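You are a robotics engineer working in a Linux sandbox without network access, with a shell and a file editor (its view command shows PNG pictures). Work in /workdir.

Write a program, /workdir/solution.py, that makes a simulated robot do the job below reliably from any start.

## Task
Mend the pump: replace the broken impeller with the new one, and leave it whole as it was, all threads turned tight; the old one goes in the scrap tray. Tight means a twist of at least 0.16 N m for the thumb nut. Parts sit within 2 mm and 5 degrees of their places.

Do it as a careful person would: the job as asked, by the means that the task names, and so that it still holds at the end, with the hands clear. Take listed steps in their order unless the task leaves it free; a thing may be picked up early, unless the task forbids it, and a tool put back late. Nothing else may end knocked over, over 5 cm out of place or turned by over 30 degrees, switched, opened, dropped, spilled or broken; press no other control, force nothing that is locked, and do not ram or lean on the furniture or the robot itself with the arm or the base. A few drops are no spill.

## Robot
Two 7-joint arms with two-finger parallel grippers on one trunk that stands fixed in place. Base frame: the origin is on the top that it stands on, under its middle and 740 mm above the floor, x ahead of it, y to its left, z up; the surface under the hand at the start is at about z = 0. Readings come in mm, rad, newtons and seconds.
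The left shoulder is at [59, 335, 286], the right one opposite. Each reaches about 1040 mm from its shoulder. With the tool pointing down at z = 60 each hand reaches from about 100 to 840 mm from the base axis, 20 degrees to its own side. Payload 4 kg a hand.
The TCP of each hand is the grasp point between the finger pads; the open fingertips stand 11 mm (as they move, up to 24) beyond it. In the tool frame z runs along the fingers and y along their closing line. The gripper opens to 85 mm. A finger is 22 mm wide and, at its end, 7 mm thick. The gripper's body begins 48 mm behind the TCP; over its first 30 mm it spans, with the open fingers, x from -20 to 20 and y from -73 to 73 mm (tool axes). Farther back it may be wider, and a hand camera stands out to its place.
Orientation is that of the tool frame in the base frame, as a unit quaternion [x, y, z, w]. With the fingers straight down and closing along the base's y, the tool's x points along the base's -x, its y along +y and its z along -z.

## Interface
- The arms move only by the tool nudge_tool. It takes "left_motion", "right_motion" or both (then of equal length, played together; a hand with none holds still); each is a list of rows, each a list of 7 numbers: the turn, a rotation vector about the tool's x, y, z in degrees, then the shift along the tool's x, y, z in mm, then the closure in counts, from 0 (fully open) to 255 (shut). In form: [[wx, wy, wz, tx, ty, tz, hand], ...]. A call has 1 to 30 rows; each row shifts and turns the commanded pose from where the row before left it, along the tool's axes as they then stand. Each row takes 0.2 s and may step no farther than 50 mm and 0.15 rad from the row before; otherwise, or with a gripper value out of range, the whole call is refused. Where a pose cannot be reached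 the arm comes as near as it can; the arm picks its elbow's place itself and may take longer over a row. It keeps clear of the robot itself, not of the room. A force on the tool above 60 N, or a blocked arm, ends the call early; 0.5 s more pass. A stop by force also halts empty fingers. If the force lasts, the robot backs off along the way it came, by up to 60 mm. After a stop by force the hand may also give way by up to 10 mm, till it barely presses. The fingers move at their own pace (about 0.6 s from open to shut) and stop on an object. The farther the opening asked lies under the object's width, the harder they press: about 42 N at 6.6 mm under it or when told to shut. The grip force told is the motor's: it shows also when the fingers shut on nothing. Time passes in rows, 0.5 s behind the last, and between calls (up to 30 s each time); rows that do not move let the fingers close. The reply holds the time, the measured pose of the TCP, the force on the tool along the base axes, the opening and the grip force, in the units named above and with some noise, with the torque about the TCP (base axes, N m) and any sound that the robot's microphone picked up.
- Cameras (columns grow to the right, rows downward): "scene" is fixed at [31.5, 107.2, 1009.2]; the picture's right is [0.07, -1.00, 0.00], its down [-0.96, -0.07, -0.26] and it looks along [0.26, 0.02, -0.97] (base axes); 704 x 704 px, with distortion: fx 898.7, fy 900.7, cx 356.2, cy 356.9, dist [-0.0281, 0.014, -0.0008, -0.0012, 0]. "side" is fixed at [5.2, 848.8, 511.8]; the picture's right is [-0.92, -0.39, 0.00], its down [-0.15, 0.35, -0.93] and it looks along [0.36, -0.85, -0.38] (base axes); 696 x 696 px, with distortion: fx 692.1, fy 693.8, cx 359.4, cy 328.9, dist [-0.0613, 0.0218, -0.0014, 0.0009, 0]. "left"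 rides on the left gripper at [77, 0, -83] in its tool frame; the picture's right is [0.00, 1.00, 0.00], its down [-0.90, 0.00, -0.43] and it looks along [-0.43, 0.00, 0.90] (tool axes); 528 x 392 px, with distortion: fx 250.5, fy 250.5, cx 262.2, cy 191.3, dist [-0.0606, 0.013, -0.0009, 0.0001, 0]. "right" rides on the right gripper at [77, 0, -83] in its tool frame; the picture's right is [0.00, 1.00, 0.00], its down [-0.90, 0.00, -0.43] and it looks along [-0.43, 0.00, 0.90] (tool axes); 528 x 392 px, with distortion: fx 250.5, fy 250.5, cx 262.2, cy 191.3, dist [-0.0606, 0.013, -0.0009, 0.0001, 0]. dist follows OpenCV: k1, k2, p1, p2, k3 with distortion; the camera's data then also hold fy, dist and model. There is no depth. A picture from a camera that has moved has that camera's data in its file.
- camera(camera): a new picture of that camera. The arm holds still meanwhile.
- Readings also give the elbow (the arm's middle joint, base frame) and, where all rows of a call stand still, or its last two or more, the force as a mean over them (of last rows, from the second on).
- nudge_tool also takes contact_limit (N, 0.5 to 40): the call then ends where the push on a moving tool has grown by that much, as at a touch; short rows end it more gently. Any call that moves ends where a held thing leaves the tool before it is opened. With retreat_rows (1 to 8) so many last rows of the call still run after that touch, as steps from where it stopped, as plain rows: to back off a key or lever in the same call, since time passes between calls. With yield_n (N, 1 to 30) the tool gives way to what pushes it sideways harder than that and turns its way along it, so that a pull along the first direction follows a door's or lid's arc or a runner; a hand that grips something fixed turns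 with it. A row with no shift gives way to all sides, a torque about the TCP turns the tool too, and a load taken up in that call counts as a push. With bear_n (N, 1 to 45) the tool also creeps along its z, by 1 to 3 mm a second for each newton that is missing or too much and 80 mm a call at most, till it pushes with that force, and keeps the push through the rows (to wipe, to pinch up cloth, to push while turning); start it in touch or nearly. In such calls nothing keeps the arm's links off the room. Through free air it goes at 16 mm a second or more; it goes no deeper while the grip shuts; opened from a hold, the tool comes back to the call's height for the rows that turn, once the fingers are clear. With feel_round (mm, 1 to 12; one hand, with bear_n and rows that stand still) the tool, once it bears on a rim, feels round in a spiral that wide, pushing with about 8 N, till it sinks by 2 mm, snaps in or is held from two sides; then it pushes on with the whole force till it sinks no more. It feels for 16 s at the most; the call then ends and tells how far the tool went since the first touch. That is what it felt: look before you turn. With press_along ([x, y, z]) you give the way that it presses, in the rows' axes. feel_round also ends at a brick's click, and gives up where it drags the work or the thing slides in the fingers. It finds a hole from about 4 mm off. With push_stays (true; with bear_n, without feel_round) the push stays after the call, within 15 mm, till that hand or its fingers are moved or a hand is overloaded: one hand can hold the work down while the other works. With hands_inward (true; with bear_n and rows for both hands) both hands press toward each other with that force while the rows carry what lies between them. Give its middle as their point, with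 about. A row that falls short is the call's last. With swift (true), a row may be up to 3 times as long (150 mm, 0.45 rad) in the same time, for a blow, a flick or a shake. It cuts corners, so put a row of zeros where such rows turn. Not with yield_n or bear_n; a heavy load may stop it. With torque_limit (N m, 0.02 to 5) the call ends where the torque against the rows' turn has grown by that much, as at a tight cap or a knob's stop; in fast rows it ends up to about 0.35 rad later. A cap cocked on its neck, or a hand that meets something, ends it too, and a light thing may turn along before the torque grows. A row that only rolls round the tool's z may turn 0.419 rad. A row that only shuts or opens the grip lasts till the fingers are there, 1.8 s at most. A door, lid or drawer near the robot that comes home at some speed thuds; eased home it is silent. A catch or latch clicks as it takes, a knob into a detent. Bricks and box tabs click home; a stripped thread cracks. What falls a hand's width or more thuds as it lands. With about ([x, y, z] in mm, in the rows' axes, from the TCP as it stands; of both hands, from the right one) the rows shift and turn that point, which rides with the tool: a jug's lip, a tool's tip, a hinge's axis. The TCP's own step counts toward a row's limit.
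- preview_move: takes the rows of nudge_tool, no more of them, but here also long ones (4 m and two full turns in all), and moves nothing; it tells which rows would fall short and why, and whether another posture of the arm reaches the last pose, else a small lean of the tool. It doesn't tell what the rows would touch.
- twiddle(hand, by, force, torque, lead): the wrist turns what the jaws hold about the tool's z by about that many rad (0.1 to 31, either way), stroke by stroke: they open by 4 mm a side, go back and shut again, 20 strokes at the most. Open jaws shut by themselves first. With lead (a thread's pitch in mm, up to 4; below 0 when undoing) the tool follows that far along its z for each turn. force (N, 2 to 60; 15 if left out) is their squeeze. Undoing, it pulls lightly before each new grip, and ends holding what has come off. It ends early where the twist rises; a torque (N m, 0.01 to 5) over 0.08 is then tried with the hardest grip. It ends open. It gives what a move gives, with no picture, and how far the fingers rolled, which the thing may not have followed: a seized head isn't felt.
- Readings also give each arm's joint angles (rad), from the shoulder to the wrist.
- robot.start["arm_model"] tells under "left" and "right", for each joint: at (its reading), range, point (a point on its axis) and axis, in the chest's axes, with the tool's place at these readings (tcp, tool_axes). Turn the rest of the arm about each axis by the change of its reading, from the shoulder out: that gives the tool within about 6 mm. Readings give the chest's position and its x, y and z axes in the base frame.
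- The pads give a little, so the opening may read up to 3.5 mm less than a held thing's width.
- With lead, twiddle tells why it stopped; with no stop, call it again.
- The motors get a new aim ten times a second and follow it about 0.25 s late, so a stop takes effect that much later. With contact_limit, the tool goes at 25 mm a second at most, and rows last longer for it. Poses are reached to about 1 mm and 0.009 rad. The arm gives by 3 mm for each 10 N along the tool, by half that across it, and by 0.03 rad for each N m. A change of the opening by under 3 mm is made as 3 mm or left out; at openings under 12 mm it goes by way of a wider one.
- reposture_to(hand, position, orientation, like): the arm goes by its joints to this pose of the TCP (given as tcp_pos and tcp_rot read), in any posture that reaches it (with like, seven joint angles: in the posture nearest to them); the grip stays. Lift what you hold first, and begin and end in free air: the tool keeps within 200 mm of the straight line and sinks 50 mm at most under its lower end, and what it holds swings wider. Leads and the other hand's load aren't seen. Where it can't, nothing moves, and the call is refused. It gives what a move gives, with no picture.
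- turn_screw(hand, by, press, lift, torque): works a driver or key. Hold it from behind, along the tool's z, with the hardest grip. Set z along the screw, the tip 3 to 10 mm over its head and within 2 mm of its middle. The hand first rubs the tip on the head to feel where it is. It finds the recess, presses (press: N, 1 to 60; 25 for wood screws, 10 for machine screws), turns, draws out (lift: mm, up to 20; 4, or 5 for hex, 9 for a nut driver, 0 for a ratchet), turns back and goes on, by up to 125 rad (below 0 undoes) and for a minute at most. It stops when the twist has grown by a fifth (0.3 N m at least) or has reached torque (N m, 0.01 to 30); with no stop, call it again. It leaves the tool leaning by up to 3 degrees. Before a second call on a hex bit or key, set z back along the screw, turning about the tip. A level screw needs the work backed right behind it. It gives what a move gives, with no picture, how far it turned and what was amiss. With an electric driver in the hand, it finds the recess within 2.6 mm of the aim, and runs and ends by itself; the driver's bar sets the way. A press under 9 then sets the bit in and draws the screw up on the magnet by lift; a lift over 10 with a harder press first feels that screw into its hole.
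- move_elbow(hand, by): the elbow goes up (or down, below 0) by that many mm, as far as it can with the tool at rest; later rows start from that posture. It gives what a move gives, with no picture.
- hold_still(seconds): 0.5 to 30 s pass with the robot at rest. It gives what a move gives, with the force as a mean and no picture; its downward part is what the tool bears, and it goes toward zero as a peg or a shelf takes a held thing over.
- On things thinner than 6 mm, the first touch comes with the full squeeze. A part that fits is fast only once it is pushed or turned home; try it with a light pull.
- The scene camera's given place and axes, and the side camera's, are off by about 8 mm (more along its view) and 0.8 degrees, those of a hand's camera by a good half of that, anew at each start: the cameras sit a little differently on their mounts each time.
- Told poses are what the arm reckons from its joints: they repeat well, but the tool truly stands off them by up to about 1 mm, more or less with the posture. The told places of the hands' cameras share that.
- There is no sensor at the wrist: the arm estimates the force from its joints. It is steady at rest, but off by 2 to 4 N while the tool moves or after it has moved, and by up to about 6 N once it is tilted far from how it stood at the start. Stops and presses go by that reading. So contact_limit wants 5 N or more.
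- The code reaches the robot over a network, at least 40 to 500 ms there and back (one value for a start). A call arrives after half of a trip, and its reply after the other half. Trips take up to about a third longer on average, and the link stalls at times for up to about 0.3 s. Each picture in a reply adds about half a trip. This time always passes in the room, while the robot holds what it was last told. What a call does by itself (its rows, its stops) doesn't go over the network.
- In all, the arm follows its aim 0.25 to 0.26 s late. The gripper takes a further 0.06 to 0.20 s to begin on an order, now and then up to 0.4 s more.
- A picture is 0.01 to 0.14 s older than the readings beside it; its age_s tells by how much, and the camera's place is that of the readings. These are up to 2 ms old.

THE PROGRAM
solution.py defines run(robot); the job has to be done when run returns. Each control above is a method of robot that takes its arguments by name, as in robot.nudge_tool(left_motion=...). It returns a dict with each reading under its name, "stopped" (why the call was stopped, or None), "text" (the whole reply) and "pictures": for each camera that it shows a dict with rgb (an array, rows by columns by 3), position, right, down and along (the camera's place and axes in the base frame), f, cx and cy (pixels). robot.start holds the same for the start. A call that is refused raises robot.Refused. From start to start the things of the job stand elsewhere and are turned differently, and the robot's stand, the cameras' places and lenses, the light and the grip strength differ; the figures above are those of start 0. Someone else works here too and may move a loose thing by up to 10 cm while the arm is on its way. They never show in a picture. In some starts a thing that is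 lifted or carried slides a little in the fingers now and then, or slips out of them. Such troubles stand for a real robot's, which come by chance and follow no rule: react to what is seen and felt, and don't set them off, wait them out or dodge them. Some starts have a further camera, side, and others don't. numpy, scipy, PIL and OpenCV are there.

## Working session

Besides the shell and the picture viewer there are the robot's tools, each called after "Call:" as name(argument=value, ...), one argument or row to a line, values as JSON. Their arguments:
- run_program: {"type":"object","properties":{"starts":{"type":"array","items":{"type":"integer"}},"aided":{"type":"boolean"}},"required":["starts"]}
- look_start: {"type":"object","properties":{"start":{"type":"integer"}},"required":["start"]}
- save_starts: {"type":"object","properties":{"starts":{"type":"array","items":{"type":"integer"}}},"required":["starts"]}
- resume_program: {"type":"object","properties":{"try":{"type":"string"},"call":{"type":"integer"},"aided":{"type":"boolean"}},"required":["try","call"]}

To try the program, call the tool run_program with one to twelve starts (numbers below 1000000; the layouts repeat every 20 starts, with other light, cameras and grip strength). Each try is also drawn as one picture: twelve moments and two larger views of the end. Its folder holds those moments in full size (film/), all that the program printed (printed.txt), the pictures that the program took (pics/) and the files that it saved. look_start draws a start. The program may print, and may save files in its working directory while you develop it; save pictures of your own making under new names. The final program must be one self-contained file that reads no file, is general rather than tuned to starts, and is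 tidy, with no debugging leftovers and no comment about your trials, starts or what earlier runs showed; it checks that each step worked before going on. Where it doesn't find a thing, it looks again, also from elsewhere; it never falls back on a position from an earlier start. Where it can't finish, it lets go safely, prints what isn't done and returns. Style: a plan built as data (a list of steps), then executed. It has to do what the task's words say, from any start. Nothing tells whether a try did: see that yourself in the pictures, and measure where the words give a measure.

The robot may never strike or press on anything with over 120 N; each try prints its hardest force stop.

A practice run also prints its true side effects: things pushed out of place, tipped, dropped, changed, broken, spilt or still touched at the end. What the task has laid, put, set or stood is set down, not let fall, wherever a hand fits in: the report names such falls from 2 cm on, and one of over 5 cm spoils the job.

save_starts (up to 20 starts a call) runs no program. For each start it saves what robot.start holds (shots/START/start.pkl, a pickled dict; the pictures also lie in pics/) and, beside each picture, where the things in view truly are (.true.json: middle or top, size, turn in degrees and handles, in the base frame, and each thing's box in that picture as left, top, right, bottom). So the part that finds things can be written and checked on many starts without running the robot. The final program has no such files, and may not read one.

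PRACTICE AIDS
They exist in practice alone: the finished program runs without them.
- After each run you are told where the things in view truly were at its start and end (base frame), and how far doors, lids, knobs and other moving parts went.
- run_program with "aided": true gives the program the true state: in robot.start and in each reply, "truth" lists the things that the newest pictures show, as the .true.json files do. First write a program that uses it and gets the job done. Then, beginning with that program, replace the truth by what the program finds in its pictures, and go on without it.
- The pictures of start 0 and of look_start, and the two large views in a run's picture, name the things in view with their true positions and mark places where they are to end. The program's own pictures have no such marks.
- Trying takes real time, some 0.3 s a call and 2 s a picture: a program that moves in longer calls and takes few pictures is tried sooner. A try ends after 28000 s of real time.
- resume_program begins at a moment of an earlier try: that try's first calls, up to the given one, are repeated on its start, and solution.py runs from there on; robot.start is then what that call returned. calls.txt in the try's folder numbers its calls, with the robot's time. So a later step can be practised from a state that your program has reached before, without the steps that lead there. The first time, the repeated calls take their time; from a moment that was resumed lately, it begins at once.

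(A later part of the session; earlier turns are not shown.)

```bash
cd /workdir; cat src/h_hands.py src/i_plan.py; cat dev.py
```

```text
class Job(Eyes):
    """The steps of the repair. Each can be tried again from wherever it was left."""

    def get_ready(self):
        left, right = Arm(self.robot, 'left'), self.arm
        high = left.stance + UP * (410 - left.stance[2])
        left.move(high, np.r_[left.shoulder[:2] + (210, 105), high[2:]], climb=25)
        right.move(right.stance + UP * (410 - right.stance[2]), climb=25)
        right.read(self.robot.reposture_to(
            hand='right', position=[380, -150, 400], like=[0.6, 0.25, -0.05, 1.4, 0, 1.5, 0.6],
            orientation=Rotation.from_matrix(attitude(-90, 0)).as_quat().tolist()))

    # ------------------------------------------------------------ taking hold

    def grasps(self, part, pose, yaws, lean=0):
        """Stances that hold a part which stands at this pose."""
        yaws = np.asarray(yaws, float)
        leans = np.full(len(yaws), float(lean))
        tips = pose([0, 0, part.grip + 11 * abs(np.sin(np.radians(lean)))])
        return self.arm.unwound(np.c_[tips - fingertip(part.width) * attitude(yaws, leans)[..., 2], yaws, leans])

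    def best_grasp(self, part, for_seat=False):
        """The best way to take a part; with for_seat, one in which it can also be put in its place."""
        pose = self.pose_of(part)
        yaws = pose.yaw + np.add.outer(part.jaws, (90, 270)).ravel()
        room = self.room(less=[pose if part in self.loose else self.pump])
        slants = [(0, 0)]
        if part in self.loose and not for_seat:
            slants = product((0, -15, 15), range(-30, 31, 5))
        options = [(skew, self.grasps(part, pose, yaws + skew, lean)) for skew, lean in slants]
        stances = np.concatenate([stances for _, stances in options])
        merit = np.concatenate([self.rate(stances, part.opening, room) - abs(skew) for skew, stances in options])
        if for_seat:
            seat, room = self.seat_of(part), self.room(less=[self.pump])
            merit += [self.rate(self.grasps(part, seat, yaw + seat.yaw - pose.yaw + np.arange(0, 360, part.key)),
                                part.opening, room).max() for yaw in yaws]
        return stances[merit.argmax()] if np.isfinite(merit).any() else None

    def reach_for(self, part, choose):
        """Bring the open fingers round a part, in the grasp that choose gives, looking twice on the way."""
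        arm = self.arm
        for _ in range(5):
            grasp, planned = choose(), self.pose_of(part)
            if grasp is None:
                return False
            on_part = planned.inverse() * tool_of(grasp)
            if abs(arm.width - part.opening) > 3:
                self.travel(arm.stance + UP * max(0, CARRY + 25 - arm.stance[2]))
                arm.open(part.opening)
            self.travel(grasp + UP * 95)
            for rise in (part.shape.height - part.grip + 10, None):
                if not self.sight(part, self.look()) or apart(planned, self.pose_of(part)) > 6:
                    break
                grasp = arm.unwound(stance_of(self.pose_of(part) * on_part))
                if rise:
                    arm.move(grasp + UP * (rise + 35))
                    arm.lower(grasp + UP * rise, push=8, climb=5)
            else:
                arm.settle(grasp + UP * (part.shape.height - part.grip + 4))
                if arm.lower(grasp) > 3.5:
                    raise Trouble(f'the fingers do not go round the {part.name}')
                return True
        raise Trouble(f'the {part.name} does not stay put')

    def take_hold(self, part):
        """Note how the part that the fingers are shut on sits in them."""
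        if abs(self.arm.width - part.width) > 4:
            raise Trouble(f'the fingers have not got the {part.name}')
        pose = self.pose_of(part)
        found = fit([part.shape], pose, [self.look()], (2, 2, 0.2, 0, 0, 3 * bool(part.shape.period)))
        self.held, self.hold = part, self.arm.tool.inverse() * (found.pose if found.support > 0.4 else pose)

    def check_hold(self, view):
        """See how far the held part has slid in the fingers; tells the height of its foot."""
        shape, pose = self.held.shape, self.pose_of(self.held)
        give = (0, 0, 2, 0, 0, 1 * bool(shape.period))
        found = max((fit([shape], pose.nudged((0, 0, -slide)), [view], give, (3, 2))
                     for slide in (0, 3, 6, 9, -3)), key=lambda found: found.count)
        if found.support > 0.4:
            self.hold = self.arm.tool.inverse() * found.pose
        return self.pose_of(self.held).pos[2]

    def pick(self, part, for_seat=False):
        """Take a part and lift it clear; False if there is no such grasp."""
        if not self.reach_for(part, lambda: self.best_grasp(part, for_seat)):
            return False
        self.arm.shut()
        self.take_hold(part)
        rise = 5 if part in self.loose else part.mouth - part.seat[2] + 5
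        self.loose[part] = self.pose_of(part)
        self.arm.move(self.arm.stance + UP * rise, climb=4)
        return True

    # ------------------------------------------------------------ setting down

    def holding_at(self, pose):
        """The stance that brings the held part to this pose."""
        return self.arm.unwound(stance_of(pose * self.hold.inverse()))

    def free_place(self):
        """A pose on the bare mat, near the pump, with room for the held part and the hand."""
        part = self.held
        kept = [pose(cylinder(60, 0, 20)) for other, pose in self.loose.items()
                if other is NEW_IMPELLER and other is not part]
        room = self.room(more=kept)
        places = FLOOR[::4, ::4].reshape(-1, 3)
        places = places[(places[:, 0] > 110) & (places[:, 0] < BACK) & (np.abs(places[:, 1] + 40) < 290)]
        from_shoulder = np.linalg.norm((places - self.arm.shoulder)[:, :2], axis=1)
        places = places[from_shoulder > 280]
        options = []
        for yaw in range(0, 360, 30):
            stances = self.arm.unwound(self.holding_at(Pose(yaw=yaw)) + np.c_[places, np.zeros((len(places), 2))])
            gap = room.shape_gap(part.shape, yaw, places)
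            merit = (np.where(gap > 8, np.minimum(gap, 22), -np.inf) + self.rate(stances, part.opening, room)
                     - np.linalg.norm(places - self.pump.pos, axis=1) / 15
                     - np.abs(stances[:, 3] - self.arm.stance[3]) / 60)
            options.append((merit.max(), Pose(places[merit.argmax()], yaw=yaw)))
        merit, pose = max(options, key=lambda option: option[0])
        if not np.isfinite(merit):
            raise Trouble(f'there is no room for the {part.name}')
        return pose

    def set_down(self, pose):
        """Stand the held part at a pose, by touch, and see that it stands there."""
        arm, part = self.arm, self.held
        self.travel(self.holding_at(pose) + UP * 65)
        self.check_hold(self.look())
        arm.lower(self.holding_at(pose) + UP * 12, push=8, climb=5)
        arm.lower(self.holding_at(pose) - UP * 5)
        if self.check_hold(self.look()) > pose.pos[2] + 10:
            self.bare &= ~footprint(pose(part.shape.pieces[0]), grow=6)
            raise Trouble(f'something is under the {part.name}')
        self.loose[part] = upright(self.pose_of(part), pose.pos[2])
        self.let_go()
        arm.move(arm.stance + UP * 50)
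        if not self.sight(part, self.look()):
            raise Trouble(f'the {part.name} did not stay where it was set down')

    def let_go(self):
        part, self.held = self.held, None
        self.arm.open(part.opening)
        self.arm.move(self.arm.stance + UP * (part.shape.height - part.grip + 8), climb=6)

    # ------------------------------------------------------------ putting in place

    def fetch(self, part):
        """Take a part so that it can go on the pump; if it lies badly for that, move it first."""
        for _ in range(2):
            if self.pick(part, for_seat=True):
                return
            if not self.pick(part):
                break
            self.set_down(self.free_place())
        raise Trouble(f'the hand cannot get at the {part.name}')

    def line_up(self, part, turn):
        """Hold the part just above its place, measuring both afresh on the way."""
        for _ in range(4):
            for z in (CARRY, part.mouth + 10):
                goal = self.holding_at(self.seat_of(part, z).nudged(turn=(0, 0, turn)))
                if z == CARRY:
                    self.travel(goal)
                else:
                    self.arm.lower(goal, push=8, climb=5)
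                view = self.look()
                self.check_hold(view)
                if not self.sight_pump(view):
                    break
            else:
                return
        raise Trouble('the pump does not stay put')

    def guide_in(self, part, depth, turn):
        """Bring the held part down its place until its foot rests at this height."""
        arm = self.arm
        for aside in SECOND_TRIES:
            self.line_up(part, turn)
            shift = np.r_[arm.tool.axes[:2, :2] @ aside, 0]
            arm.settle(self.holding_at(self.seat_of(part, part.mouth + 4).nudged(shift, (0, 0, turn))))
            arm.lower(self.holding_at(self.seat_of(part, depth - 5).nudged(shift, (0, 0, turn))), part.push)
            if arm.stopped and abs(self.check_hold(self.look()) - depth) < 2:
                return
            arm.move(arm.stance + UP * (part.mouth + 6 - self.pose_of(part).pos[2]), climb=4)
        raise Trouble(f'the {part.name} does not go in')

    def check_seat(self, part):
        for view in islice(self.looks_around(self.pump.xy), 3):
            if self.seated(part, view):
                return
        self.loose[part] = self.seat_of(part)
        raise Trouble(f'the {part.name} is not seen in its place')

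    def take_off(self, part):
        if not self.pick(part):
            raise Trouble(f'the hand cannot get at the {part.name}')
        self.set_down(self.free_place())

    def scrap(self, part):
        if not self.pick(part):
            raise Trouble(f'the hand cannot get at the {part.name}')
        for _ in range(4):
            poses = [Pose([*self.tray.xy, TRAY_FLOOR], yaw=yaw) for yaw in range(0, 360, 15)]
            merit = self.rate(np.array([self.holding_at(pose) for pose in poses]), part.opening,
                              self.room(less=[self.tray]))
            if not np.isfinite(merit).any():
                raise Trouble('the hand cannot get at the tray')
            pose = poses[merit.argmax()]
            self.travel(self.holding_at(pose) + UP * 100)
            if self.sight_tray(self.look()) and np.linalg.norm(self.tray.xy - pose.xy) < 5:
                return self.set_down(pose)
        raise Trouble('the tray does not stay put')

    def put_on(self, part):
        self.fetch(part)
        turns = np.arange(0, 360, part.key)
        stances = np.array([self.holding_at(self.seat_of(part).nudged(turn=(0, 0, turn))) for turn in turns])
        merit = self.rate(stances, part.opening, self.room(less=[self.pump]))
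        merit -= np.abs(stances[:, 3] - self.arm.stance[3]) / 60
        self.guide_in(part, part.seat[2], turns[merit.argmax()])
        del self.loose[part]
        self.let_go()
        self.check_seat(part)

    # ------------------------------------------------------------ the thumb nuts

    def stroke_range(self, nut):
        """The least and the greatest yaw between which the hand has room to turn on a nut."""
        stances = self.grasps(nut, self.seat_of(nut), np.arange(0, 360, 4))
        stances = stances[np.argsort(stances[:, 3])]
        clear = self.arm.reaches(stances) & (self.room(less=[self.pump]).hand_gap(stances, nut.opening) > 5)
        runs, count = ndimage.label(clear)
        yaws = max((stances[runs == run, 3] for run in range(1, count + 1)), key=len, default=[])
        if len(yaws) < 5:
            raise Trouble(f'the hand has no room to turn {nut.name}')
        spare = max(0, yaws[-1] - yaws[0] - 200) / 2
        return yaws[0] + spare, yaws[-1] - spare

    def reach_for_nut(self, nut, end):
        """Bring the open fingers round a nut on its stud, at one end of their range."""
        self.reach_for(nut, lambda: self.grasps(nut, self.seat_of(nut), [self.stroke_range(nut)[end]])[0])
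        return self.stroke_range(nut)

    def roll_back(self, nut, yaw):
        """Let go of a nut and roll to where the next stroke starts."""
        self.arm.open(nut.opening)
        self.arm.move(self.grasps(nut, self.seat_of(nut), [yaw])[0])

    def run_nut(self, nut, turns, start, span):
        """Turn a nut stroke by stroke until it is so many turns on its stud."""
        while abs(turns - self.turns[nut]) > 0.02:
            angle = np.clip(360 * (turns - self.turns[nut]), -span, span)
            self.arm.shut()
            self.arm.screw(angle, torque_limit=0.6 if angle < 0 else 0.4)
            self.turns[nut] += (start - self.arm.stance[3]) / 360
            if self.arm.stopped:
                raise Trouble(f'{nut.name} does not turn')
            self.roll_back(nut, start)

    def unscrew(self, nut):
        if nut in self.loose:
            return self.take_off(nut)
        arm = self.arm
        low, high = self.reach_for_nut(nut, end=0)
        self.run_nut(nut, min(0.7, self.turns[nut]), low, high - low)
        span = min(high - low, 120)
        while self.turns[nut] > -2:
            arm.twiddle(-span, force=15)
            if arm.gripping:
                self.turns[nut] = 0
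                self.loose[nut] = Pose(arm.tool([0, 0, fingertip(nut.width) + nut.grip]))
                self.take_hold(nut)
                return self.set_down(self.free_place())
            self.turns[nut] -= span / 360
            self.roll_back(nut, low)
        raise Trouble(f'{nut.name} does not come off')

    def caught(self, span):
        """Give the held nut its first stroke under a light push, and try it with a light pull."""
        arm = self.arm
        arm.move(arm.stance - UP * 1.5)
        arm.screw(span)
        before = arm.stance[2]
        arm.play([[0, 0, 0, 0, 0, -2, SHUT]] * 2)
        risen = arm.stance[2] - before
        arm.play([[0, 0, 0, 0, 0, 2.5, SHUT]])
        return risen < 1.6

    def screw_on(self, nut):
        if nut in self.loose:
            self.turns[nut] = 0
            self.fetch(nut)
            low, high = self.stroke_range(nut)
            for _ in range(3):
                turn = high - self.holding_at(self.seat_of(nut))[3]
                self.guide_in(nut, self.seat_of(nut).pos[2], turn)
                if self.caught(min(high - low, 120)):
                    break
            else:
                raise Trouble(f'{nut.name} does not catch')
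            self.turns[nut] = min(high - low, 120) / 360
            self.held = None
            del self.loose[nut]
            self.roll_back(nut, high)
        else:
            low, high = self.reach_for_nut(nut, end=1)
        self.run_nut(nut, THREAD_TURNS - 0.4, high, high - low)
        self.check_seat(nut)

    def tighten(self, nut):
        low, high = self.reach_for_nut(nut, end=1)
        span = min(high - low, 120)
        for _ in range(int(1000 / span)):
            self.arm.twiddle(span, force=20, torque=TIGHT)
            if 'rose to the torque' in self.arm.stopped:
                self.turns[nut] = THREAD_TURNS
                return
            self.roll_back(nut, high)
        raise Trouble(f'{nut.name} does not get tight')

    # ------------------------------------------------------------ ending

    def check_work(self):
        view = self.look_down(self.pump.xy)
        if not all(self.seated(part, view) for part in NUTS):
            for nut in NUTS:
                self.check_seat(nut)
        self.sight_tray(self.look_down(self.tray.xy))
        self.sight(OLD_IMPELLER, self.look())
        if self.ground(self.loose[OLD_IMPELLER].xy) != TRAY_FLOOR:
            self.scrap(OLD_IMPELLER)

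    def stand_clear(self):
        self.travel(LOOKOUTS[2])

    def recover(self):
        """After trouble: set down what is held, or note where it fell, and lift the open hand."""
        arm, part = self.arm, self.held
        if part and arm.gripping:
            return self.set_down(self.free_place())
        if part:
            self.loose[part] = upright(self.pose_of(part), self.ground(self.pose_of(part).xy))
            self.held = None
        if arm.closure == SHUT:
            arm.open(part.opening if part else arm.width + 8)
        arm.move(arm.stance + UP * max(0, CARRY + 25 - arm.stance[2]), climb=8)


# ---------------------------------------------------------------- the plan

STACK = [CLAMP_RING, PUMP_HOUSING, COIN_TRAP, LOCK_CAP]

PLAN = [
    ('move the arms to where they work', Job.get_ready),
    ('find the pump, the tray and the new impeller', Job.survey),
    *[(f'unscrew {nut.name}', Job.unscrew, nut) for nut in NUTS],
    *[(f'take off the {part.name}', Job.take_off, part) for part in STACK],
    ('put the broken impeller in the scrap tray', Job.scrap, OLD_IMPELLER),
    *[(f'put on the {part.name}', Job.put_on, part) for part in [NEW_IMPELLER, *reversed(STACK)]],
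    *[(f'screw on {nut.name}', Job.screw_on, nut) for nut in reversed(NUTS)],
    *[(f'tighten {nut.name}', Job.tighten, nut) for nut in NUTS],
    *[(f'try that {nut.name} is still tight', Job.tighten, nut) for nut in NUTS],
    ('look the work over', Job.check_work),
    ('take the hand away', Job.stand_clear),
]


def attempt(robot, words, action, *things):
    try:
        action(*things)
    except (Trouble, robot.Refused) as trouble:
        print(f'Could not {words}: {trouble}')
        return False
    return True


def carry_out(job, words, action, *things):
    """Try a step a few times, getting the hand free after each failure."""
    for _ in range(4):
        if attempt(job.robot, words, action, job, *things):
            return True
        any(attempt(job.robot, 'get the hand free', job.recover) for _ in range(3))
    return False


def run(robot):
    job = Job(robot)
    for number, step in enumerate(PLAN):
        if not carry_out(job, *step):
            print('Not done:', '; '.join(words for words, *_ in PLAN[number:]))
            return
    print('The pump is mended.')


# ======================= development tracing =======================
import pickle, sys, time, traceback, os
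np.set_printoptions(precision=1, suppress=True, linewidth=200)
class _Spy:
    def __init__(s, robot): s.r = robot; s.start = robot.start; s.Refused = robot.Refused; s.last = robot.start; s.truth = robot.start.get('truth') or []; s.n = 0; s.pics = 0; s.clock = robot.start['clock']
    def __getattr__(s, name):
        def call(**k):
            o = getattr(s.r, name)(**k); s.n += 1; s.clock = o.get('clock', s.clock)
            if name == 'camera': s.truth = o.get('truth') or []; s.pics += 1
            else:
                s.last = o
                heard = [l for l in o['text'].split('\n') if l.startswith('heard')]
                if name == 'twiddle' or heard or (o['stopped'] and 'changed by as much' not in o['stopped']):
                    _log(f"  !{name} {heard or ''} {o['stopped']} rolled={o.get('fingers rolled')} p={np.array(o['right_tcp_pos'])} w={o['right_grip_width']} q={np.array(o['right_joint angles'])}")
            return o
        return call
_F = None; _S = None; _J = None; _META = []
def _log(t): _F.write(f'{_S.clock:7.1f} #{_S.n:<4d} {t}\n'); _F.flush()
_NAMES = {id(BOARD): 'pump motor', id(NUT): 'thumb nut', id(CAP): 'lock cap', id(TRAP): 'coin trap', id(HOUSING): 'pump housing', id(RING): 'clamp ring', id(IMPELLER): 'new impeller', id(BROKEN_IMPELLER): 'broken impeller', id(TRAY): 'scrap tray'}
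def _true(shape, pose):
    c = []
    for t in _S.truth:
        if t['name'] == _NAMES.get(id(shape)) and 'centre' in t:
            off = {id(HOUSING): 16.2, id(RING): 0}.get(id(shape), 0)
            p = np.array(t['centre'][:2], float) - rot('z', t['yaw'])[:2, 0] * off
            if shape is RING: p = p + rot('z', t['yaw'])[:2, 0] * 11.6
            c.append((np.linalg.norm(p - pose.xy), f"err={pose.xy - p} dyaw={wrap(pose.yaw - t['yaw'], shape.period or 360):.0f} z={t['foot_top_z'][0]:.0f} tilt={t['tilt']:.0f}"))
    return min(c)[1] if c else ''
_fit = fit
def fit(shapes, pose, views, *a, **k):
    f = _fit(shapes, pose, views, *a, **k); who = sys._getframe(1).f_code.co_name
    if who in ('sight_pump', 'seated', 'take_hold'):
        _log(f"    {who} {_NAMES[id(shapes[0])]} s={f.support:.2f} n={f.count} at={f.pose.pos} yaw={f.pose.yaw:.1f} d={f.pose.pos - pose.pos} {_true(shapes[0], f.pose)}")
    if who == '<genexpr>': _LAST.append(f)
    return f
_LAST = []
_settle_on = settle_on
def settle_on(shape, pose, view, window):
    f = _settle_on(shape, pose, view, window); who = sys._getframe(1).f_code.co_name
    if who.startswith('sight'):
        _log(f"    {who} {_NAMES[id(shape)]} " + (f"s={f.support:.2f} n={f.count} at={f.pose.pos} d={f.pose.pos - pose.pos} {_true(shape, f.pose)}" if f else f'NONE {_true(shape, pose)}'))
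    return f
def _after(cls, name, say):
    old = getattr(cls, name)
    def new(self, *a, **k):
        _LAST.clear(); r = old(self, *a, **k); t = say(self, r, *a, **k)
        if t: _log(t)
        return r
    setattr(cls, name, new)
def _look(j, v):
    _META.append(dict(n=_S.n, pos=j.arm.tool.pos, axes=j.arm.tool.axes, width=j.arm.width, truth=_S.truth, lens=j.lens.errors.copy(), mat=j.mat, who=sys._getframe(2).f_code.co_name,
                      held=j.held and j.held.name, hold=j.held and (j.hold.pos, j.hold.axes), pump=j.pump and (j.pump.pos, j.pump.yaw)))
_after(Eyes, 'look', _look)
_after(Eyes, 'seek', lambda j, r, name, shape, *a, **k: f'  SEEK {name} -> {r.pos} {_true(shape, r)}')
_after(Eyes, 'calibrate', lambda j, r, *a: f'  lens {j.lens.errors.round(2).tolist()} {_true(BOARD, j.pump)}')
_after(Job, 'check_hold', lambda j, r, v: f"    check_hold z={r:.1f} hold={j.hold.pos} s={max(_LAST, key=lambda f: f.count).support:.2f} {_true(j.held.shape, j.pose_of(j.held))}")
_after(Job, 'take_hold', lambda j, r, p: f"  HOLD {p.name} hold={j.hold.pos} w={j.arm.width} ff={_S.last['right_finger_force']} stance={j.arm.stance} q={np.array(_S.last['right_joint angles'])}")
_after(Job, 'caught', lambda j, r, s: f'  caught={r}')
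_after(Job, 'roll_back', lambda j, r, n, y: f"      stroke turns={j.turns[n]:.2f} {j.arm.stance} q3={_S.last['right_joint angles'][2]:.1f}" if VERBOSE else None)
_after(Arm, 'lower', lambda a, r, goal, *x, **k: f'    lower short={r:.1f} off={a.stance[:2] - goal[:2]} F={np.array(_S.last["right_contact_force"])}' if a.stopped else None)
_after(Arm, 'settle', lambda a, r, goal: f'    settle off={a.stance - goal}' if np.hypot(*(a.stance - goal)[:2]) > .35 else None)
VERBOSE = False
_attempt = attempt
def attempt(robot, words, action, *things):
    _log('== ' + words); j = _J
    pickle.dump(dict(lens=j.lens.errors, mat=j.mat, bare=np.packbits(j.bare), pump=j.pump and (j.pump.pos, j.pump.axes), tray=j.tray and (j.tray.pos, j.tray.axes), closure=j.arm.closure,
                     loose={p.name: (q.pos, q.axes) for p, q in j.loose.items()}, turns={p.name: t for p, t in j.turns.items()}, words=words), open(f'state_{_S.n:04d}.pkl', 'wb'))
    try: action(*things)
    except (Trouble, robot.Refused) as trouble:
        _log(f'** TROUBLE {trouble} [{" < ".join(f.name for f in traceback.extract_tb(trouble.__traceback__)[:0:-1])}]'); print(f'{_S.clock:.0f} Could not {words}: {trouble}')
        return False
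    return True
_Job = Job
RESUME = None
def Job(robot):
    global _J, PLAN
    _J = j = _Job(robot)
    if RESUME:
        d = pickle.load(open(RESUME, 'rb')); parts = {p.name: p for p in NUTS + STACK + [OLD_IMPELLER, NEW_IMPELLER]}
        j.lens.adjust(d['lens']); j.mat = d['mat']; j.bare = np.unpackbits(d['bare'])[:j.bare.size].reshape(j.bare.shape) > 0; j.pump = Pose(*d['pump']); j.tray = Pose(*d['tray']); j.arm.closure = d['closure']
        j.loose = {parts[n]: Pose(*q) for n, q in d['loose'].items()}; j.turns = {parts[n]: t for n, t in d['turns'].items()}
        PLAN = PLAN[[s[0] for s in PLAN].index(d['words']):]
    return j
_run = run
def run(robot):
    global _F, _S
    _F = open('trace.txt', 'w'); _S = _Spy(robot); t0 = time.time()
    try: _run(_S)
    except Exception: _log(traceback.format_exc()); raise
    finally:
        pickle.dump(_META, open('meta.pkl', 'wb')); print(f'robot {_S.clock:.0f} s, real {time.time() - t0:.0f} s, cpu {time.process_time():.0f}, calls {_S.n}, pictures {_S.pics}')
```

```bash
cd /workdir; wc -l runs/017_start*/trace.txt; grep -n "==\|\*\*" runs/017_start0/trace.txt | head -60; echo; grep -v "stroke" runs/017_start0/trace.txt | sed -n '1,75p' | cut -c1-220
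```

```text
  314 runs/017_start0/trace.txt
   97 runs/017_start11/trace.txt
  169 runs/017_start6/trace.txt
  580 total
1:    0.0 #0    == move the arms to where they work
2:   10.3 #3    == find the pump, the tray and the new impeller
6:   31.3 #17   == unscrew thumb nut 1
29:  228.5 #84   == unscrew thumb nut 2
52:  419.2 #149  == unscrew thumb nut 3
75:  609.9 #214  == take off the clamp ring
85:  644.0 #239  == take off the housing
94:  678.8 #262  == take off the coin trap
103:  713.2 #285  == take off the lock cap
113:  746.4 #309  == put the broken impeller in the scrap tray
123:  781.7 #333  == put on the new impeller
187:  932.8 #446  ** TROUBLE the new impeller does not go in [guide_in < put_on]
188:  932.8 #446  == get the hand free
193:  948.8 #456  == put on the new impeller
249: 1083.8 #556  ** TROUBLE the new impeller does not go in [guide_in < put_on]
250: 1083.8 #556  == get the hand free
255: 1100.0 #566  == put on the new impeller
269: 1136.7 #592  == put on the lock cap
287: 1208.1 #634  ** TROUBLE the pump is not to be seen [seek < new < sight_pump < line_up < guide_in < put_on]
288: 1208.1 #634  == get the hand free
290: 1213.1 #635  ** TROUBLE stopped in row 17 (right hand): the force on the tool passed its limit at 82 N (the readings are from after the stop); the commanded pose is now the measured one [play < move < travel < set_down < recover]
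291: 1213.1 #635  == get the hand free
293: 1216.0 #636  ** TROUBLE stopped in row 10 (right hand): the force on the tool passed its limit at 94 N (the readings are from after the stop); the commanded pose is now the measured one [play < move < travel < set_down < recover]
294: 1216.0 #636  == get the hand free
296: 1218.9 #637  ** TROUBLE stopped in row 10 (right hand): the force on the tool passed its limit at 89 N (the readings are from after the stop); the commanded pose is now the measured one [play < move < travel < set_down < recover]
297: 1218.9 #637  == put on the lock cap
301: 1244.0 #654  ** TROUBLE the arm falls short [settle < new < travel < reach_for < pick < fetch < put_on]
302: 1244.0 #654  == get the hand free
303: 1245.0 #655  == put on the lock cap
309: 1267.8 #665  ** TROUBLE stopped in row 4 (right hand): the force on the tool passed its limit at 68 N (the readings are from after the stop); the commanded pose is now the measured one [play < move < settle < new < travel < reach_for < pick < fetch < put_on]
310: 1267.8 #665  == get the hand free
311: 1269.5 #666  == put on the lock cap
313: 1273.9 #668  ** TROUBLE stopped in row 4 (right hand): the force on the tool passed its limit at 64 N (the readings are from after the stop); the commanded pose is now the measured one [play < move < settle < new < travel < reach_for < pick < fetch < put_on]
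314: 1273.9 #668  == get the hand free

    0.0 #0    == move the arms to where they work
   10.3 #3    == find the pump, the tray and the new impeller
   31.3 #17     lens [0.09, 1.4, 1.65, 0.6, -0.21, 0.16, 0.21] err=[-0.6  0.5] dyaw=-0 z=0 tilt=0
   31.3 #17     SEEK the tray -> [284.8 195.7   0. ] err=[-0.2 -0.3] dyaw=-0 z=0 tilt=0
   31.3 #17     SEEK the new impeller -> [ 406.8 -134.1    0. ] err=[-1.2 -0.1] dyaw=1 z=0 tilt=0
   31.3 #17   == unscrew thumb nut 1
   39.6 #21       sight_pump pump motor s=0.95 n=163 at=[272.3  32.6   0.1] yaw=-75.3 d=[-2.1 -0.9  0.1] err=[-2.7 -0.4] dyaw=-0 z=0 tilt=0
   43.4 #24       sight_pump pump motor s=0.79 n=152 at=[274.1  33.1   0.2] yaw=-75.2 d=[1.8 0.5 0.2] err=[-0.9  0.1] dyaw=-0 z=0 tilt=0
   47.4 #28       settle off=[ 0.1  0.3  0.2 -0.2 -0.1]
  200.1 #70     !twiddle  None rolled=-2.094 p=[318.1  24.1 147. ] w=34.7 q=[ 0.7  0.5 -0.4  1.8  0.2  0.9  0.7]
  213.8 #73     !twiddle  it has come off its thread and is still held rolled=-2.094 p=[319.2  23.5 152.7] w=23.0 q=[ 0.7  0.5 -0.4  1.8  0.2  0.9  0.7]
  213.8 #74       take_hold thumb nut s=0.99 n=66 at=[319.4  20.4 124.3] yaw=0.0 d=[ 0.1 -3.1  0. ] err=[-0.6  0.4] dyaw=31 z=124 tilt=0
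  213.8 #74     HOLD thumb nut 1 hold=[-3.1 -0.7 28.4] w=23.0 ff=41.8 stance=[319.2  23.5 152.7 -76.   -0.1] q=[ 0.7  0.5 -0.4  1.8  0.2  0.9  0.7]
  217.2 #76       check_hold z=64.7 hold=[-3.1 -0.7 28.1] s=0.97 err=[-1.1  1.2] dyaw=31 z=64 tilt=0
  224.2 #79       lower short=5.5 off=[-0.   0.2] F=[-0.3  0.  -0.1]
  224.2 #80       check_hold z=0.5 hold=[-3.1 -0.7 28.1] s=0.93 err=[-1.   0.1] dyaw=31 z=0 tilt=0
  228.5 #84       sight thumb nut s=0.89 n=63 at=[390.1  89.8   0. ] d=[ 0.2 -0.3  0. ] err=[-0.9  0.8] dyaw=31 z=0 tilt=0
  228.5 #84   == unscrew thumb nut 2
  233.6 #86       sight_pump pump motor s=0.99 n=199 at=[268.8  32.6   0.1] yaw=-74.7 d=[-5.3 -0.5  0.1] err=[-1.2 -0.4] dyaw=0 z=0 tilt=0
  237.4 #89       sight_pump pump motor s=1.00 n=179 at=[269.1  32.7   0.2] yaw=-74.7 d=[0.3 0.  0.2] err=[-0.9 -0.3] dyaw=0 z=0 tilt=0
  241.4 #93       settle off=[-0.7  0.2 -0.   0.  -0.1]
  391.0 #135    !twiddle  None rolled=-2.094 p=[256.2  83.2 147.1] w=35.1 q=[ 0.8  0.6 -0.5  1.7  0.4  1.   0.6]
  404.6 #138    !twiddle  it has come off its thread and is still held rolled=-2.094 p=[257.4  81.6 152.9] w=23.8 q=[ 0.8  0.6 -0.5  1.7  0.4  1.   0.6]
  404.6 #139      take_hold thumb nut s=0.93 n=67 at=[256.   83.3 124.5] yaw=0.0 d=[-1.5  1.8 -0. ] err=[-1.   0.3] dyaw=39 z=124 tilt=0
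  404.6 #139    HOLD thumb nut 2 hold=[ 2.3 -0.6 28.4] w=23.8 ff=42.0 stance=[257.4  81.6 152.9 -64.2   0.2] q=[ 0.8  0.6 -0.5  1.7  0.4  1.   0.6]
  407.9 #141      check_hold z=65.5 hold=[ 2.3 -0.6 28. ] s=0.94 err=[-0.5  1. ] dyaw=39 z=64 tilt=0
  414.9 #144      lower short=5.9 off=[ 0.  -0.2] F=[-0.1 -1.9 -1.1]
  414.9 #145      check_hold z=0.6 hold=[ 2.3 -0.6 28.3] s=0.93 err=[-1.2  0.8] dyaw=39 z=0 tilt=0
  419.2 #149      sight thumb nut s=0.92 n=66 at=[170.6 129.2   0. ] d=[ 0.8 -0.6  0. ] err=[-0.4  0.2] dyaw=39 z=0 tilt=0
  419.2 #149  == unscrew thumb nut 3
  424.7 #151      sight_pump pump motor s=1.00 n=210 at=[269.1  32.9   0.1] yaw=-74.9 d=[0.  0.2 0.1] err=[-0.9 -0.1] dyaw=0 z=0 tilt=0
  428.3 #154      sight_pump pump motor s=1.00 n=199 at=[269.7  33.1   0.1] yaw=-74.9 d=[0.6 0.2 0.1] err=[-0.3  0.1] dyaw=0 z=0 tilt=0
  432.3 #158      settle off=[ 0.3  0.5  0.1 -0.2  0.1]
  581.5 #200    !twiddle  None rolled=-2.094 p=[233.1  -2.6 147. ] w=35.5 q=[ 0.6  0.4 -0.6  2.   0.3  0.8  0.5]
  595.3 #203    !twiddle  it has come off its thread and is still held rolled=-2.094 p=[233.   -2.9 153. ] w=24.2 q=[ 0.6  0.4 -0.6  2.   0.3  0.8  0.5]
  595.3 #204      take_hold thumb nut s=0.97 n=69 at=[232.7  -2.9 124.6] yaw=0.0 d=[-0.3  0.1  0. ] err=[-0.3  1.1] dyaw=39 z=124 tilt=0
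  595.3 #204    HOLD thumb nut 3 hold=[ 0.2 -0.3 28.4] w=24.2 ff=41.6 stance=[233.   -2.9 153.  -68.2   0.1] q=[ 0.6  0.4 -0.6  2.   0.3  0.8  0.5]
  598.9 #206      check_hold z=64.4 hold=[ 0.2 -0.3 28.3] s=0.95 err=[0.2 0.7] dyaw=39 z=64 tilt=0
  605.6 #209      lower short=5.4 off=[ 0.3 -0.2] F=[ 1.1 -1.9  0.1]
  605.6 #210      check_hold z=0.7 hold=[ 0.2 -0.3 28. ] s=0.96 err=[0.2 0.8] dyaw=38 z=0 tilt=0
  609.9 #214      sight thumb nut s=0.92 n=66 at=[159.8 -50.7   0. ] d=[-0.4 -0.5  0. ] err=[-0.2  0.3] dyaw=38 z=0 tilt=0
  609.9 #214  == take off the clamp ring
  615.5 #218      sight_pump pump motor s=1.00 n=190 at=[268.9  32.8   0. ] yaw=-75.0 d=[-0.8 -0.3  0. ] err=[-0.1 -0.2] dyaw=0 z=0 tilt=0
  619.1 #221      sight_pump pump motor s=1.00 n=189 at=[268.6  33.3   0. ] yaw=-75.0 d=[-0.2  0.6  0. ] err=[-0.4  0.3] dyaw=-0 z=0 tilt=0
  623.1 #225      settle off=[ 0.4 -0.2 -0.   0.1 -0.1]
  626.7 #228      take_hold clamp ring s=0.44 n=112 at=[268.1  32.7 109.1] yaw=-75.0 d=[-0.5 -0.6  0.1] err=[-0.9  0.9] dyaw=-0 z=109 tilt=0
  626.7 #228    HOLD clamp ring hold=[-0.9 -0.5 26.6] w=41.0 ff=41.1 stance=[268.4  33.7 135.7 -75.   -0.1] q=[ 0.7  0.5 -0.5  1.8  0.4  0.9  0.5]
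  632.6 #231      check_hold z=64.6 hold=[-0.9 -0.5 26.4] s=0.89 err=[-0.2  0.8] dyaw=0 z=64 tilt=0
  639.9 #234      lower short=5.1 off=[0.3 0.3] F=[ 1.2 -1.9  0.9]
  639.9 #235      check_hold z=0.3 hold=[-0.9 -0.5 26.2] s=0.96 err=[0.2 0.4] dyaw=0 z=0 tilt=0
  644.0 #239      sight clamp ring s=1.00 n=300 at=[150.2 230.1   0. ] d=[-0.2 -0.3  0. ] err=[-1.   0.1] dyaw=0 z=0 tilt=0
  644.0 #239  == take off the housing
  650.2 #243      sight_pump pump motor s=1.00 n=189 at=[268.8  32.7   0.1] yaw=-75.0 d=[ 0.2 -0.6  0.1] err=[-0.2 -0.3] dyaw=-0 z=0 tilt=0
  654.0 #246      sight_pump pump motor s=1.00 n=188 at=[268.7  33.1   0.1] yaw=-74.9 d=[-0.1  0.4  0.1] err=[-0.3  0.1] dyaw=0 z=0 tilt=0
  660.2 #251      take_hold pump housing s=0.88 n=187 at=[268.6  32.6  66. ] yaw=-75.0 d=[-0.1 -0.5  0. ] err=[-1.2 -0. ] dyaw=0 z=66 tilt=0
  660.2 #251    HOLD housing hold=[-0.7 -0.6 67.8] w=33.9 ff=42.2 stance=[269.1  33.2 133.8 -74.9  -0.3] q=[ 0.6  0.5 -0.6  1.8  0.4  0.9  0.4]
  667.5 #254      check_hold z=65.2 hold=[-0.7 -0.6 67.6] s=0.92 err=[-0.7  0.8] dyaw=0 z=65 tilt=0
  674.5 #257      lower short=5.2 off=[ 0.1 -0.1] F=[0.2 1.1 1.1]
  674.5 #258      check_hold z=0.9 hold=[-0.7 -0.6 66.9] s=0.98 err=[0.1 0.8] dyaw=0 z=0 tilt=0
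  678.8 #262      sight pump housing s=1.00 n=217 at=[ 280.2 -120.4   -0. ] d=[-0.  -0.2 -0. ] err=[0.1 0.5] dyaw=0 z=0 tilt=0
  678.8 #262  == take off the coin trap
  684.5 #266      sight_pump pump motor s=1.00 n=172 at=[268.8  33.    0. ] yaw=-75.0 d=[ 0.  -0.1  0. ] err=[-0.2 -0. ] dyaw=0 z=0 tilt=0
  688.2 #269      sight_pump pump motor s=1.00 n=200 at=[268.8  33.4   0.2] yaw=-75.0 d=[0.  0.4 0.2] err=[-0.2  0.4] dyaw=0 z=0 tilt=0
  694.9 #274      take_hold coin trap s=0.93 n=188 at=[268.4  33.   66. ] yaw=-75.0 d=[-0.4 -0.4  0. ] err=[-0.6  1. ] dyaw=0 z=66 tilt=0
  694.9 #274    HOLD coin trap hold=[ 0.2 -0.4 41.4] w=58.1 ff=41.7 stance=[269.   33.  107.4 -75.    0.1] q=[ 0.7  0.6 -0.5  1.9  0.4  0.8  0.4]
  701.6 #277      check_hold z=65.7 hold=[ 0.2 -0.4 41.1] s=0.82 err=[-0.9  1. ] dyaw=-1 z=66 tilt=0
  708.7 #280      lower short=5.3 off=[-0.1  0.4] F=[ 0.1 -1.9  0.9]
  708.7 #281      check_hold z=0.3 hold=[ 0.2 -0.4 41.1] s=0.88 err=[-0.6  0.4] dyaw=0 z=0 tilt=1
  713.2 #285      sight coin trap s=0.96 n=174 at=[119.9  80.3  -0. ] d=[-0.4 -0.1 -0. ] err=[-0.1  0.3] dyaw=0 z=0 tilt=0
  713.2 #285  == take off the lock cap
  718.8 #289      sight_pump pump motor s=1.00 n=177 at=[268.8  32.9   0. ] yaw=-75.0 d=[ 0.  -0.4  0. ] err=[-0.2 -0.1] dyaw=0 z=0 tilt=0
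  722.5 #292      sight_pump pump motor s=1.00 n=199 at=[268.7  33.3   0.1] yaw=-75.0 d=[-0.1  0.3  0.1] err=[-0.3  0.3] dyaw=0 z=0 tilt=0
  729.1 #298      take_hold lock cap s=0.69 n=18 at=[269.1  33.   87. ] yaw=-75.0 d=[ 0.3 -0.3  0. ] err=[0.1 0. ] dyaw=0 z=87 tilt=0
  729.1 #298    HOLD lock cap hold=[-0.1 -0.2 25.4] w=16.0 ff=42.3 stance=[269.2  33.  112.4 -74.9  -0.3] q=[ 0.7  0.6 -0.5  1.9  0.4  0.8  0.4]
  730.9 #299    !nudge_tool ['heard: pop'] None rolled=None p=[268.2  33.1 126.3] w=16.0 q=[ 0.7  0.6 -0.6  1.9  0.4  0.8  0.4]
```

```bash
cd /workdir; grep -v "stroke" runs/017_start0/trace.txt | sed -n '76,130p' | cut -c1-200; echo ...; sed -n '255,290p' runs/017_start0/trace.txt | cut -c1-220
```

```text
  734.7 #301      check_hold z=65.2 hold=[-0.1 -0.2 25.7] s=1.00 err=[-0.5 -0.2] dyaw=-0 z=66 tilt=0
  742.0 #304      lower short=4.3 off=[-0.2  0.6] F=[ 1.2 -0.4  0.4]
  742.0 #305      check_hold z=-1.1 hold=[-0.1 -0.2 26.1] s=1.00 err=[-0.2 -0.5] dyaw=0 z=0 tilt=0
  746.4 #309      sight lock cap s=1.00 n=38 at=[408.9  50.8   0. ] d=[-0.8  0.3  0. ] err=[-1.1 -0.2] dyaw=0 z=0 tilt=0
  746.4 #309  == put the broken impeller in the scrap tray
  752.0 #313      sight_pump pump motor s=1.00 n=199 at=[267.2  32.3   0.1] yaw=-75.1 d=[-1.5 -1.   0.1] err=[-0.8  0.3] dyaw=-0 z=0 tilt=0
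  755.8 #316      sight_pump pump motor s=1.00 n=230 at=[267.1  32.2   0.2] yaw=-75.2 d=[-0.  -0.1  0.2] err=[-0.9  0.2] dyaw=-0 z=0 tilt=0
  761.0 #320      take_hold broken impeller s=0.80 n=98 at=[267.4  31.8  71. ] yaw=-75.2 d=[ 0.3 -0.4  0. ] err=[-0.6 -0.2] dyaw=-0 z=71 tilt=0
  761.0 #320    HOLD broken impeller hold=[-0.9 -0.3 27.9] w=46.0 ff=41.8 stance=[267.1  32.6  98.9 -45.6  -0.3] q=[ 0.6  0.6 -0.6  1.9  0.5  0.8  0.8]
  766.9 #323      sight_tray scrap tray s=0.82 n=128 at=[284.9 197.6   0. ] d=[0.  1.9 0. ] err=[-0.1  1.6] dyaw=-0 z=0 tilt=0
  770.2 #325      check_hold z=70.0 hold=[-0.9 -0.3 27.5] s=0.70 err=[-0.5  0.5] dyaw=0 z=69 tilt=0
  777.4 #328      lower short=5.4 off=[-0.   0.2] F=[-1.1 -0.2  0.2]
  777.4 #329      check_hold z=4.8 hold=[-0.9 -0.3 27.1] s=0.81 err=[-0.2  0.8] dyaw=0 z=4 tilt=0
  781.7 #333      sight broken impeller s=0.80 n=87 at=[284.8 196.    4. ] d=[-0.   0.2 -0. ] err=[-0.2  1. ] dyaw=0 z=4 tilt=0
  781.7 #333  == put on the new impeller
  786.6 #335      sight new impeller s=0.94 n=114 at=[ 407.1 -134.     0. ] d=[0.3 0.2 0. ] err=[-0.9  0. ] dyaw=-0 z=0 tilt=0
  790.5 #338      sight new impeller NONE err=[ -1.9 -53. ] dyaw=2 z=0 tilt=0
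  790.5 #338    SEEK the new impeller -> [408.5 -80.7  -0. ] err=[-0.5  0.3] dyaw=0 z=0 tilt=0
  794.7 #340      sight new impeller s=0.96 n=117 at=[408.7 -81.   -0. ] d=[ 0.3 -0.3  0. ] err=[-0.3 -0. ] dyaw=0 z=0 tilt=0
  798.6 #343      sight new impeller s=0.94 n=169 at=[408.5 -80.8  -0. ] d=[-0.3  0.2  0. ] err=[-0.5  0.2] dyaw=0 z=0 tilt=0
  802.6 #347      settle off=[-0.7  0.2 -0.1  0.1  0.1]
  806.5 #350      take_hold new impeller s=0.92 n=143 at=[408.1 -81.9  -0. ] yaw=3.4 d=[-0.4 -1.2 -0. ] err=[-0.9  0.1] dyaw=0 z=0 tilt=0
  806.5 #350    HOLD new impeller hold=[-0.2 -0.7 25.5] w=46.0 ff=41.7 stance=[408.2 -81.3  25.5 -27.2  -0. ] q=[ 0.2  0.8 -0.6  1.9  0.7  0.6  1.4]
  811.8 #353      check_hold z=152.5 hold=[-0.2 -0.7 25.4] s=0.96 err=[-1.3 -0. ] dyaw=0 z=152 tilt=0
  811.8 #353      sight_pump pump motor s=1.00 n=203 at=[267.1  32.3   0.1] yaw=-75.1 d=[-0.   0.1  0.1] err=[-0.9  0.3] dyaw=-0 z=0 tilt=0
  814.8 #355      check_hold z=106.0 hold=[-0.2 -0.7 25.3] s=0.97 err=[-1.  -0.4] dyaw=1 z=106 tilt=0
  814.8 #355      sight_pump pump motor s=1.00 n=217 at=[267.   32.3   0.1] yaw=-75.2 d=[-0.2 -0.   0.1] err=[-1.   0.3] dyaw=-0 z=0 tilt=0
  818.9 #359      settle off=[-0.9 -0.4  0.4  0.1 -0. ]
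  824.4 #361      lower short=7.3 off=[0.  0.5] F=[0.5 0.1 0.3]
  824.4 #362      check_hold z=74.0 hold=[-0.2 -0.7 24.6] s=0.85 err=[-1.   0.8] dyaw=1 z=73 tilt=0
  828.9 #365      check_hold z=150.8 hold=[-0.2 -0.7 25.5] s=0.94 err=[-0.9  0.5] dyaw=0 z=151 tilt=0
  828.9 #365      sight_pump pump motor s=1.00 n=206 at=[267.   32.1   0. ] yaw=-75.1 d=[ 0.  -0.2  0. ] err=[-1.   0.1] dyaw=-0 z=0 tilt=0
  831.7 #367      check_hold z=106.3 hold=[-0.2 -0.7 24.7] s=0.97 err=[-1.6  0.7] dyaw=1 z=105 tilt=1
  831.7 #367      sight_pump pump motor s=1.00 n=218 at=[267.   32.3   0.2] yaw=-75.1 d=[0.  0.2 0.2] err=[-1.   0.3] dyaw=-0 z=0 tilt=0
  835.6 #371      settle off=[ 0.2 -0.4  0.1  0.2  0. ]
  841.0 #373      lower short=7.9 off=[0.1 0.4] F=[1.2 0.3 1.7]
  841.0 #374      check_hold z=73.8 hold=[-0.2 -0.7 24.8] s=0.81 err=[-1.   0.9] dyaw=1 z=73 tilt=0
  845.5 #377      check_hold z=150.6 hold=[-0.2 -0.7 25.2] s=0.95 err=[-1.3  0.2] dyaw=1 z=150 tilt=0
  845.5 #377      sight_pump pump motor s=1.00 n=206 at=[267.2  32.3   0. ] yaw=-75.1 d=[0.1 0.  0. ] err=[-0.8  0.3] dyaw=-0 z=0 tilt=0
  848.4 #379      check_hold z=106.3 hold=[-0.2 -0.7 24.9] s=0.98 err=[-0.9  0.3] dyaw=1 z=106 tilt=0
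  848.4 #379      sight_pump pump motor s=1.00 n=217 at=[267.1  32.2   0.1] yaw=-75.2 d=[-0.  -0.   0.1] err=[-0.9  0.2] dyaw=-0 z=0 tilt=0
  857.0 #384      lower short=7.1 off=[ 0.3 -0.3] F=[ 0.  -0.2  0.4]
  857.0 #385      check_hold z=73.4 hold=[-0.2 -0.7 24.6] s=0.76 err=[-1.6  0.8] dyaw=1 z=72 tilt=1
  861.5 #388      check_hold z=152.0 hold=[-0.2 -0.7 24.8] s=0.96 err=[-0.8  0.9] dyaw=1 z=151 tilt=1
  861.5 #388      sight_pump pump motor s=1.00 n=203 at=[267.2  32.4   0.1] yaw=-75.1 d=[0.1 0.1 0.1] err=[-0.8  0.4] dyaw=-0 z=0 tilt=0
  864.5 #390      check_hold z=105.7 hold=[-0.2 -0.7 24.4] s=0.93 err=[-1.4 -0.1] dyaw=1 z=105 tilt=0
  864.5 #390      sight_pump pump motor s=1.00 n=219 at=[267.2  32.3   0.1] yaw=-75.1 d=[ 0.  -0.1  0.1] err=[-0.8  0.3] dyaw=-0 z=0 tilt=0
  868.5 #394      settle off=[-0.3  0.6  0.1 -0.  -0.1]
  873.8 #396      lower short=7.8 off=[-0.8  0.9] F=[ 0.1 -0.9  1. ]
  873.8 #397      check_hold z=73.5 hold=[-0.2 -0.7 24.7] s=0.78 err=[-0.8  0.2] dyaw=0 z=72 tilt=1
  878.3 #400      check_hold z=151.4 hold=[-0.2 -0.7 25.2] s=0.94 err=[-1.5  0.7] dyaw=1 z=151 tilt=0
  878.3 #400      sight_pump pump motor s=1.00 n=204 at=[267.1  32.5   0.1] yaw=-75.2 d=[-0.1  0.2  0.1] err=[-0.9  0.5] dyaw=-0 z=0 tilt=0
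  881.3 #402      check_hold z=104.8 hold=[-0.2 -0.7 26.5] s=0.99 err=[-0.1  0.2] dyaw=0 z=106 tilt=0
  881.3 #402      sight_pump pump motor s=1.00 n=217 at=[266.9  32.5   0.1] yaw=-75.1 d=[-0.2 -0.   0.1] err=[-1.1  0.5] dyaw=-0 z=0 tilt=0
  885.1 #406      settle off=[ 0.6 -0.4 -0.3 -0.3  0.1]
...
 1100.0 #566  == put on the new impeller
 1103.3 #568      sight new impeller s=0.96 n=116 at=[380.3 149.9  -0. ] d=[ 0.   0.1 -0. ] err=[-0.7 -0.1] dyaw=0 z=0 tilt=0
 1107.0 #571      sight new impeller s=0.91 n=159 at=[379.9 149.8  -0. ] d=[-0.4 -0.1  0. ] err=[-1.1 -0.2] dyaw=0 z=0 tilt=0
 1110.9 #575      settle off=[-0.5 -0.2 -0.6  0.1 -0.2]
 1114.5 #578      take_hold new impeller s=0.88 n=134 at=[380.1 149.4   0.1] yaw=-29.1 d=[ 0.2 -0.4  0.1] err=[-0.9  0.4] dyaw=-0 z=0 tilt=0
 1114.5 #578    HOLD new impeller hold=[-0.3 -0.7 25.8] w=46.0 ff=41.6 stance=[380.6 150.1  25.9 -58.4   0. ] q=[ 0.7  1.  -0.5  1.3  0.5  0.9  0.8]
 1119.9 #581      check_hold z=150.8 hold=[-0.3 -0.7 26.5] s=0.88 err=[-0.9 -0.3] dyaw=1 z=152 tilt=0
 1119.9 #581      sight_pump pump motor s=1.00 n=205 at=[267.   32.1   0.1] yaw=-75.2 d=[-0.  -0.2  0.1] err=[-1.   0.1] dyaw=-0 z=0 tilt=0
 1122.6 #583      check_hold z=106.1 hold=[-0.3 -0.7 26.2] s=0.89 err=[-0.4 -0.3] dyaw=1 z=107 tilt=0
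 1122.6 #583      sight_pump pump motor s=1.00 n=216 at=[267.1  32.1   0.1] yaw=-75.2 d=[ 0.1 -0.1  0.1] err=[-0.9  0.1] dyaw=-0 z=0 tilt=0
 1130.6 #587      lower short=6.0 off=[ 0.6 -0.3] F=[ 1.2 -0.8  0. ]
 1130.6 #588      check_hold z=72.3 hold=[-0.3 -0.7 25.9] s=0.84 err=[-0.3 -0.2] dyaw=1 z=73 tilt=0
 1136.7 #592      sight_pump pump motor s=1.00 n=196 at=[267.   32.    0.1] yaw=-75.2 d=[-0.1 -0.1  0.1] err=[-1. -0.] dyaw=-0 z=0 tilt=0
 1136.7 #592      seated new impeller s=0.84 n=92 at=[267.1  32.1  71.8] yaw=-75.2 d=[0.1 0.1 0.8] err=[-0.9  0.1] dyaw=2 z=71 tilt=0
 1136.7 #592  == put on the lock cap
 1142.3 #596      sight lock cap s=0.97 n=32 at=[409.   50.6   0. ] d=[ 0.  -0.1  0. ] err=[-1.  -0.4] dyaw=0 z=0 tilt=0
 1146.1 #599      sight lock cap s=1.00 n=51 at=[409.   50.7   0. ] d=[0.1 0.1 0. ] err=[-1.  -0.3] dyaw=0 z=0 tilt=0
 1151.8 #604      take_hold lock cap s=1.00 n=25 at=[408.2  50.8  -0. ] yaw=-59.7 d=[-0.8  0.  -0. ] err=[-0.8  0.8] dyaw=0 z=0 tilt=0
 1151.8 #604    HOLD lock cap hold=[ 0.3 -0.4 25.8] w=15.6 ff=42.3 stance=[408.6  50.6  25.8 -74.6   0. ] q=[ 0.6  0.9 -0.4  1.6  0.4  0.8  0.7]
 1157.0 #607      check_hold z=151.5 hold=[ 0.3 -0.4 25.9] s=1.00 err=[-0.6  0.7] dyaw=-0 z=152 tilt=0
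 1157.0 #607      sight_pump pump motor s=0.99 n=174 at=[267.  32.   0.] yaw=-75.2 d=[ 0. -0.  0.] err=[-1. -0.] dyaw=-0 z=0 tilt=0
 1159.9 #609      check_hold z=105.8 hold=[ 0.3 -0.4 25.9] s=1.00 err=[-0.4  0.8] dyaw=-0 z=106 tilt=0
 1159.9 #609      sight_pump pump motor s=1.00 n=202 at=[267.1  32.1   0.1] yaw=-75.2 d=[0.1 0.1 0.1] err=[-0.9  0.1] dyaw=-0 z=0 tilt=0
 1164.0 #611    !nudge_tool ['heard: snap'] None rolled=None p=[267.6  32.1 113.2] w=15.6 q=[ 0.7  0.6 -0.5  1.9  0.4  0.8  0.5]
 1167.4 #614      check_hold z=154.8 hold=[ 0.3 -0.4 26.2] s=0.68 err=[-0.9  0.1] dyaw=-0 z=155 tilt=0
 1167.4 #614      sight_pump pump motor s=0.47 n=81 at=[266.1  35.7   0. ] yaw=-74.8 d=[-1.   3.6  0. ] err=[-1.9  3.7] dyaw=0 z=67 tilt=1
 1167.4 #614    SEEK the pump -> [250.9  47.    0. ] err=[-17.1  15. ] dyaw=-90 z=67 tilt=1
 1171.5 #616      check_hold z=152.8 hold=[ 0.3 -0.4 25.6] s=0.80 err=[0.1 0.8] dyaw=-0 z=153 tilt=1
 1171.5 #616      sight_pump pump motor s=0.47 n=82 at=[252.3  47.4   0. ] yaw=-164.2 d=[1.3 0.4 0. ] err=[2.3 1.4] dyaw=-0 z=64 tilt=1
 1171.5 #616    SEEK the pump -> [269.9  39.6   0. ] err=[19.9 -6.4] dyaw=90 z=64 tilt=1
 1175.5 #618      check_hold z=152.5 hold=[ 0.3 -0.4 25.4] s=0.84 err=[0.7 0.1] dyaw=-0 z=152 tilt=0
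 1175.5 #618      sight_pump pump motor s=0.47 n=82 at=[270.7  36.8   0. ] yaw=105.9 d=[ 0.8 -2.8  0. ] err=[ 0.7 -3.2] dyaw=-0 z=64 tilt=0
 1208.1 #634  ** TROUBLE the pump is not to be seen [seek < new < sight_pump < line_up < guide_in < put_on]
 1208.1 #634  == get the hand free
 1213.1 #635    !nudge_tool ['heard: pop'] stopped in row 17 (right hand): the force on the tool passed its limit at 82 N (the readings are from after the stop); the commanded pose is now the measured one rolled=None p=[
 1213.1 #635  ** TROUBLE stopped in row 17 (right hand): the force on the tool passed its limit at 82 N (the readings are from after the stop); the commanded pose is now the measured one [play < move < travel < set_down 
```

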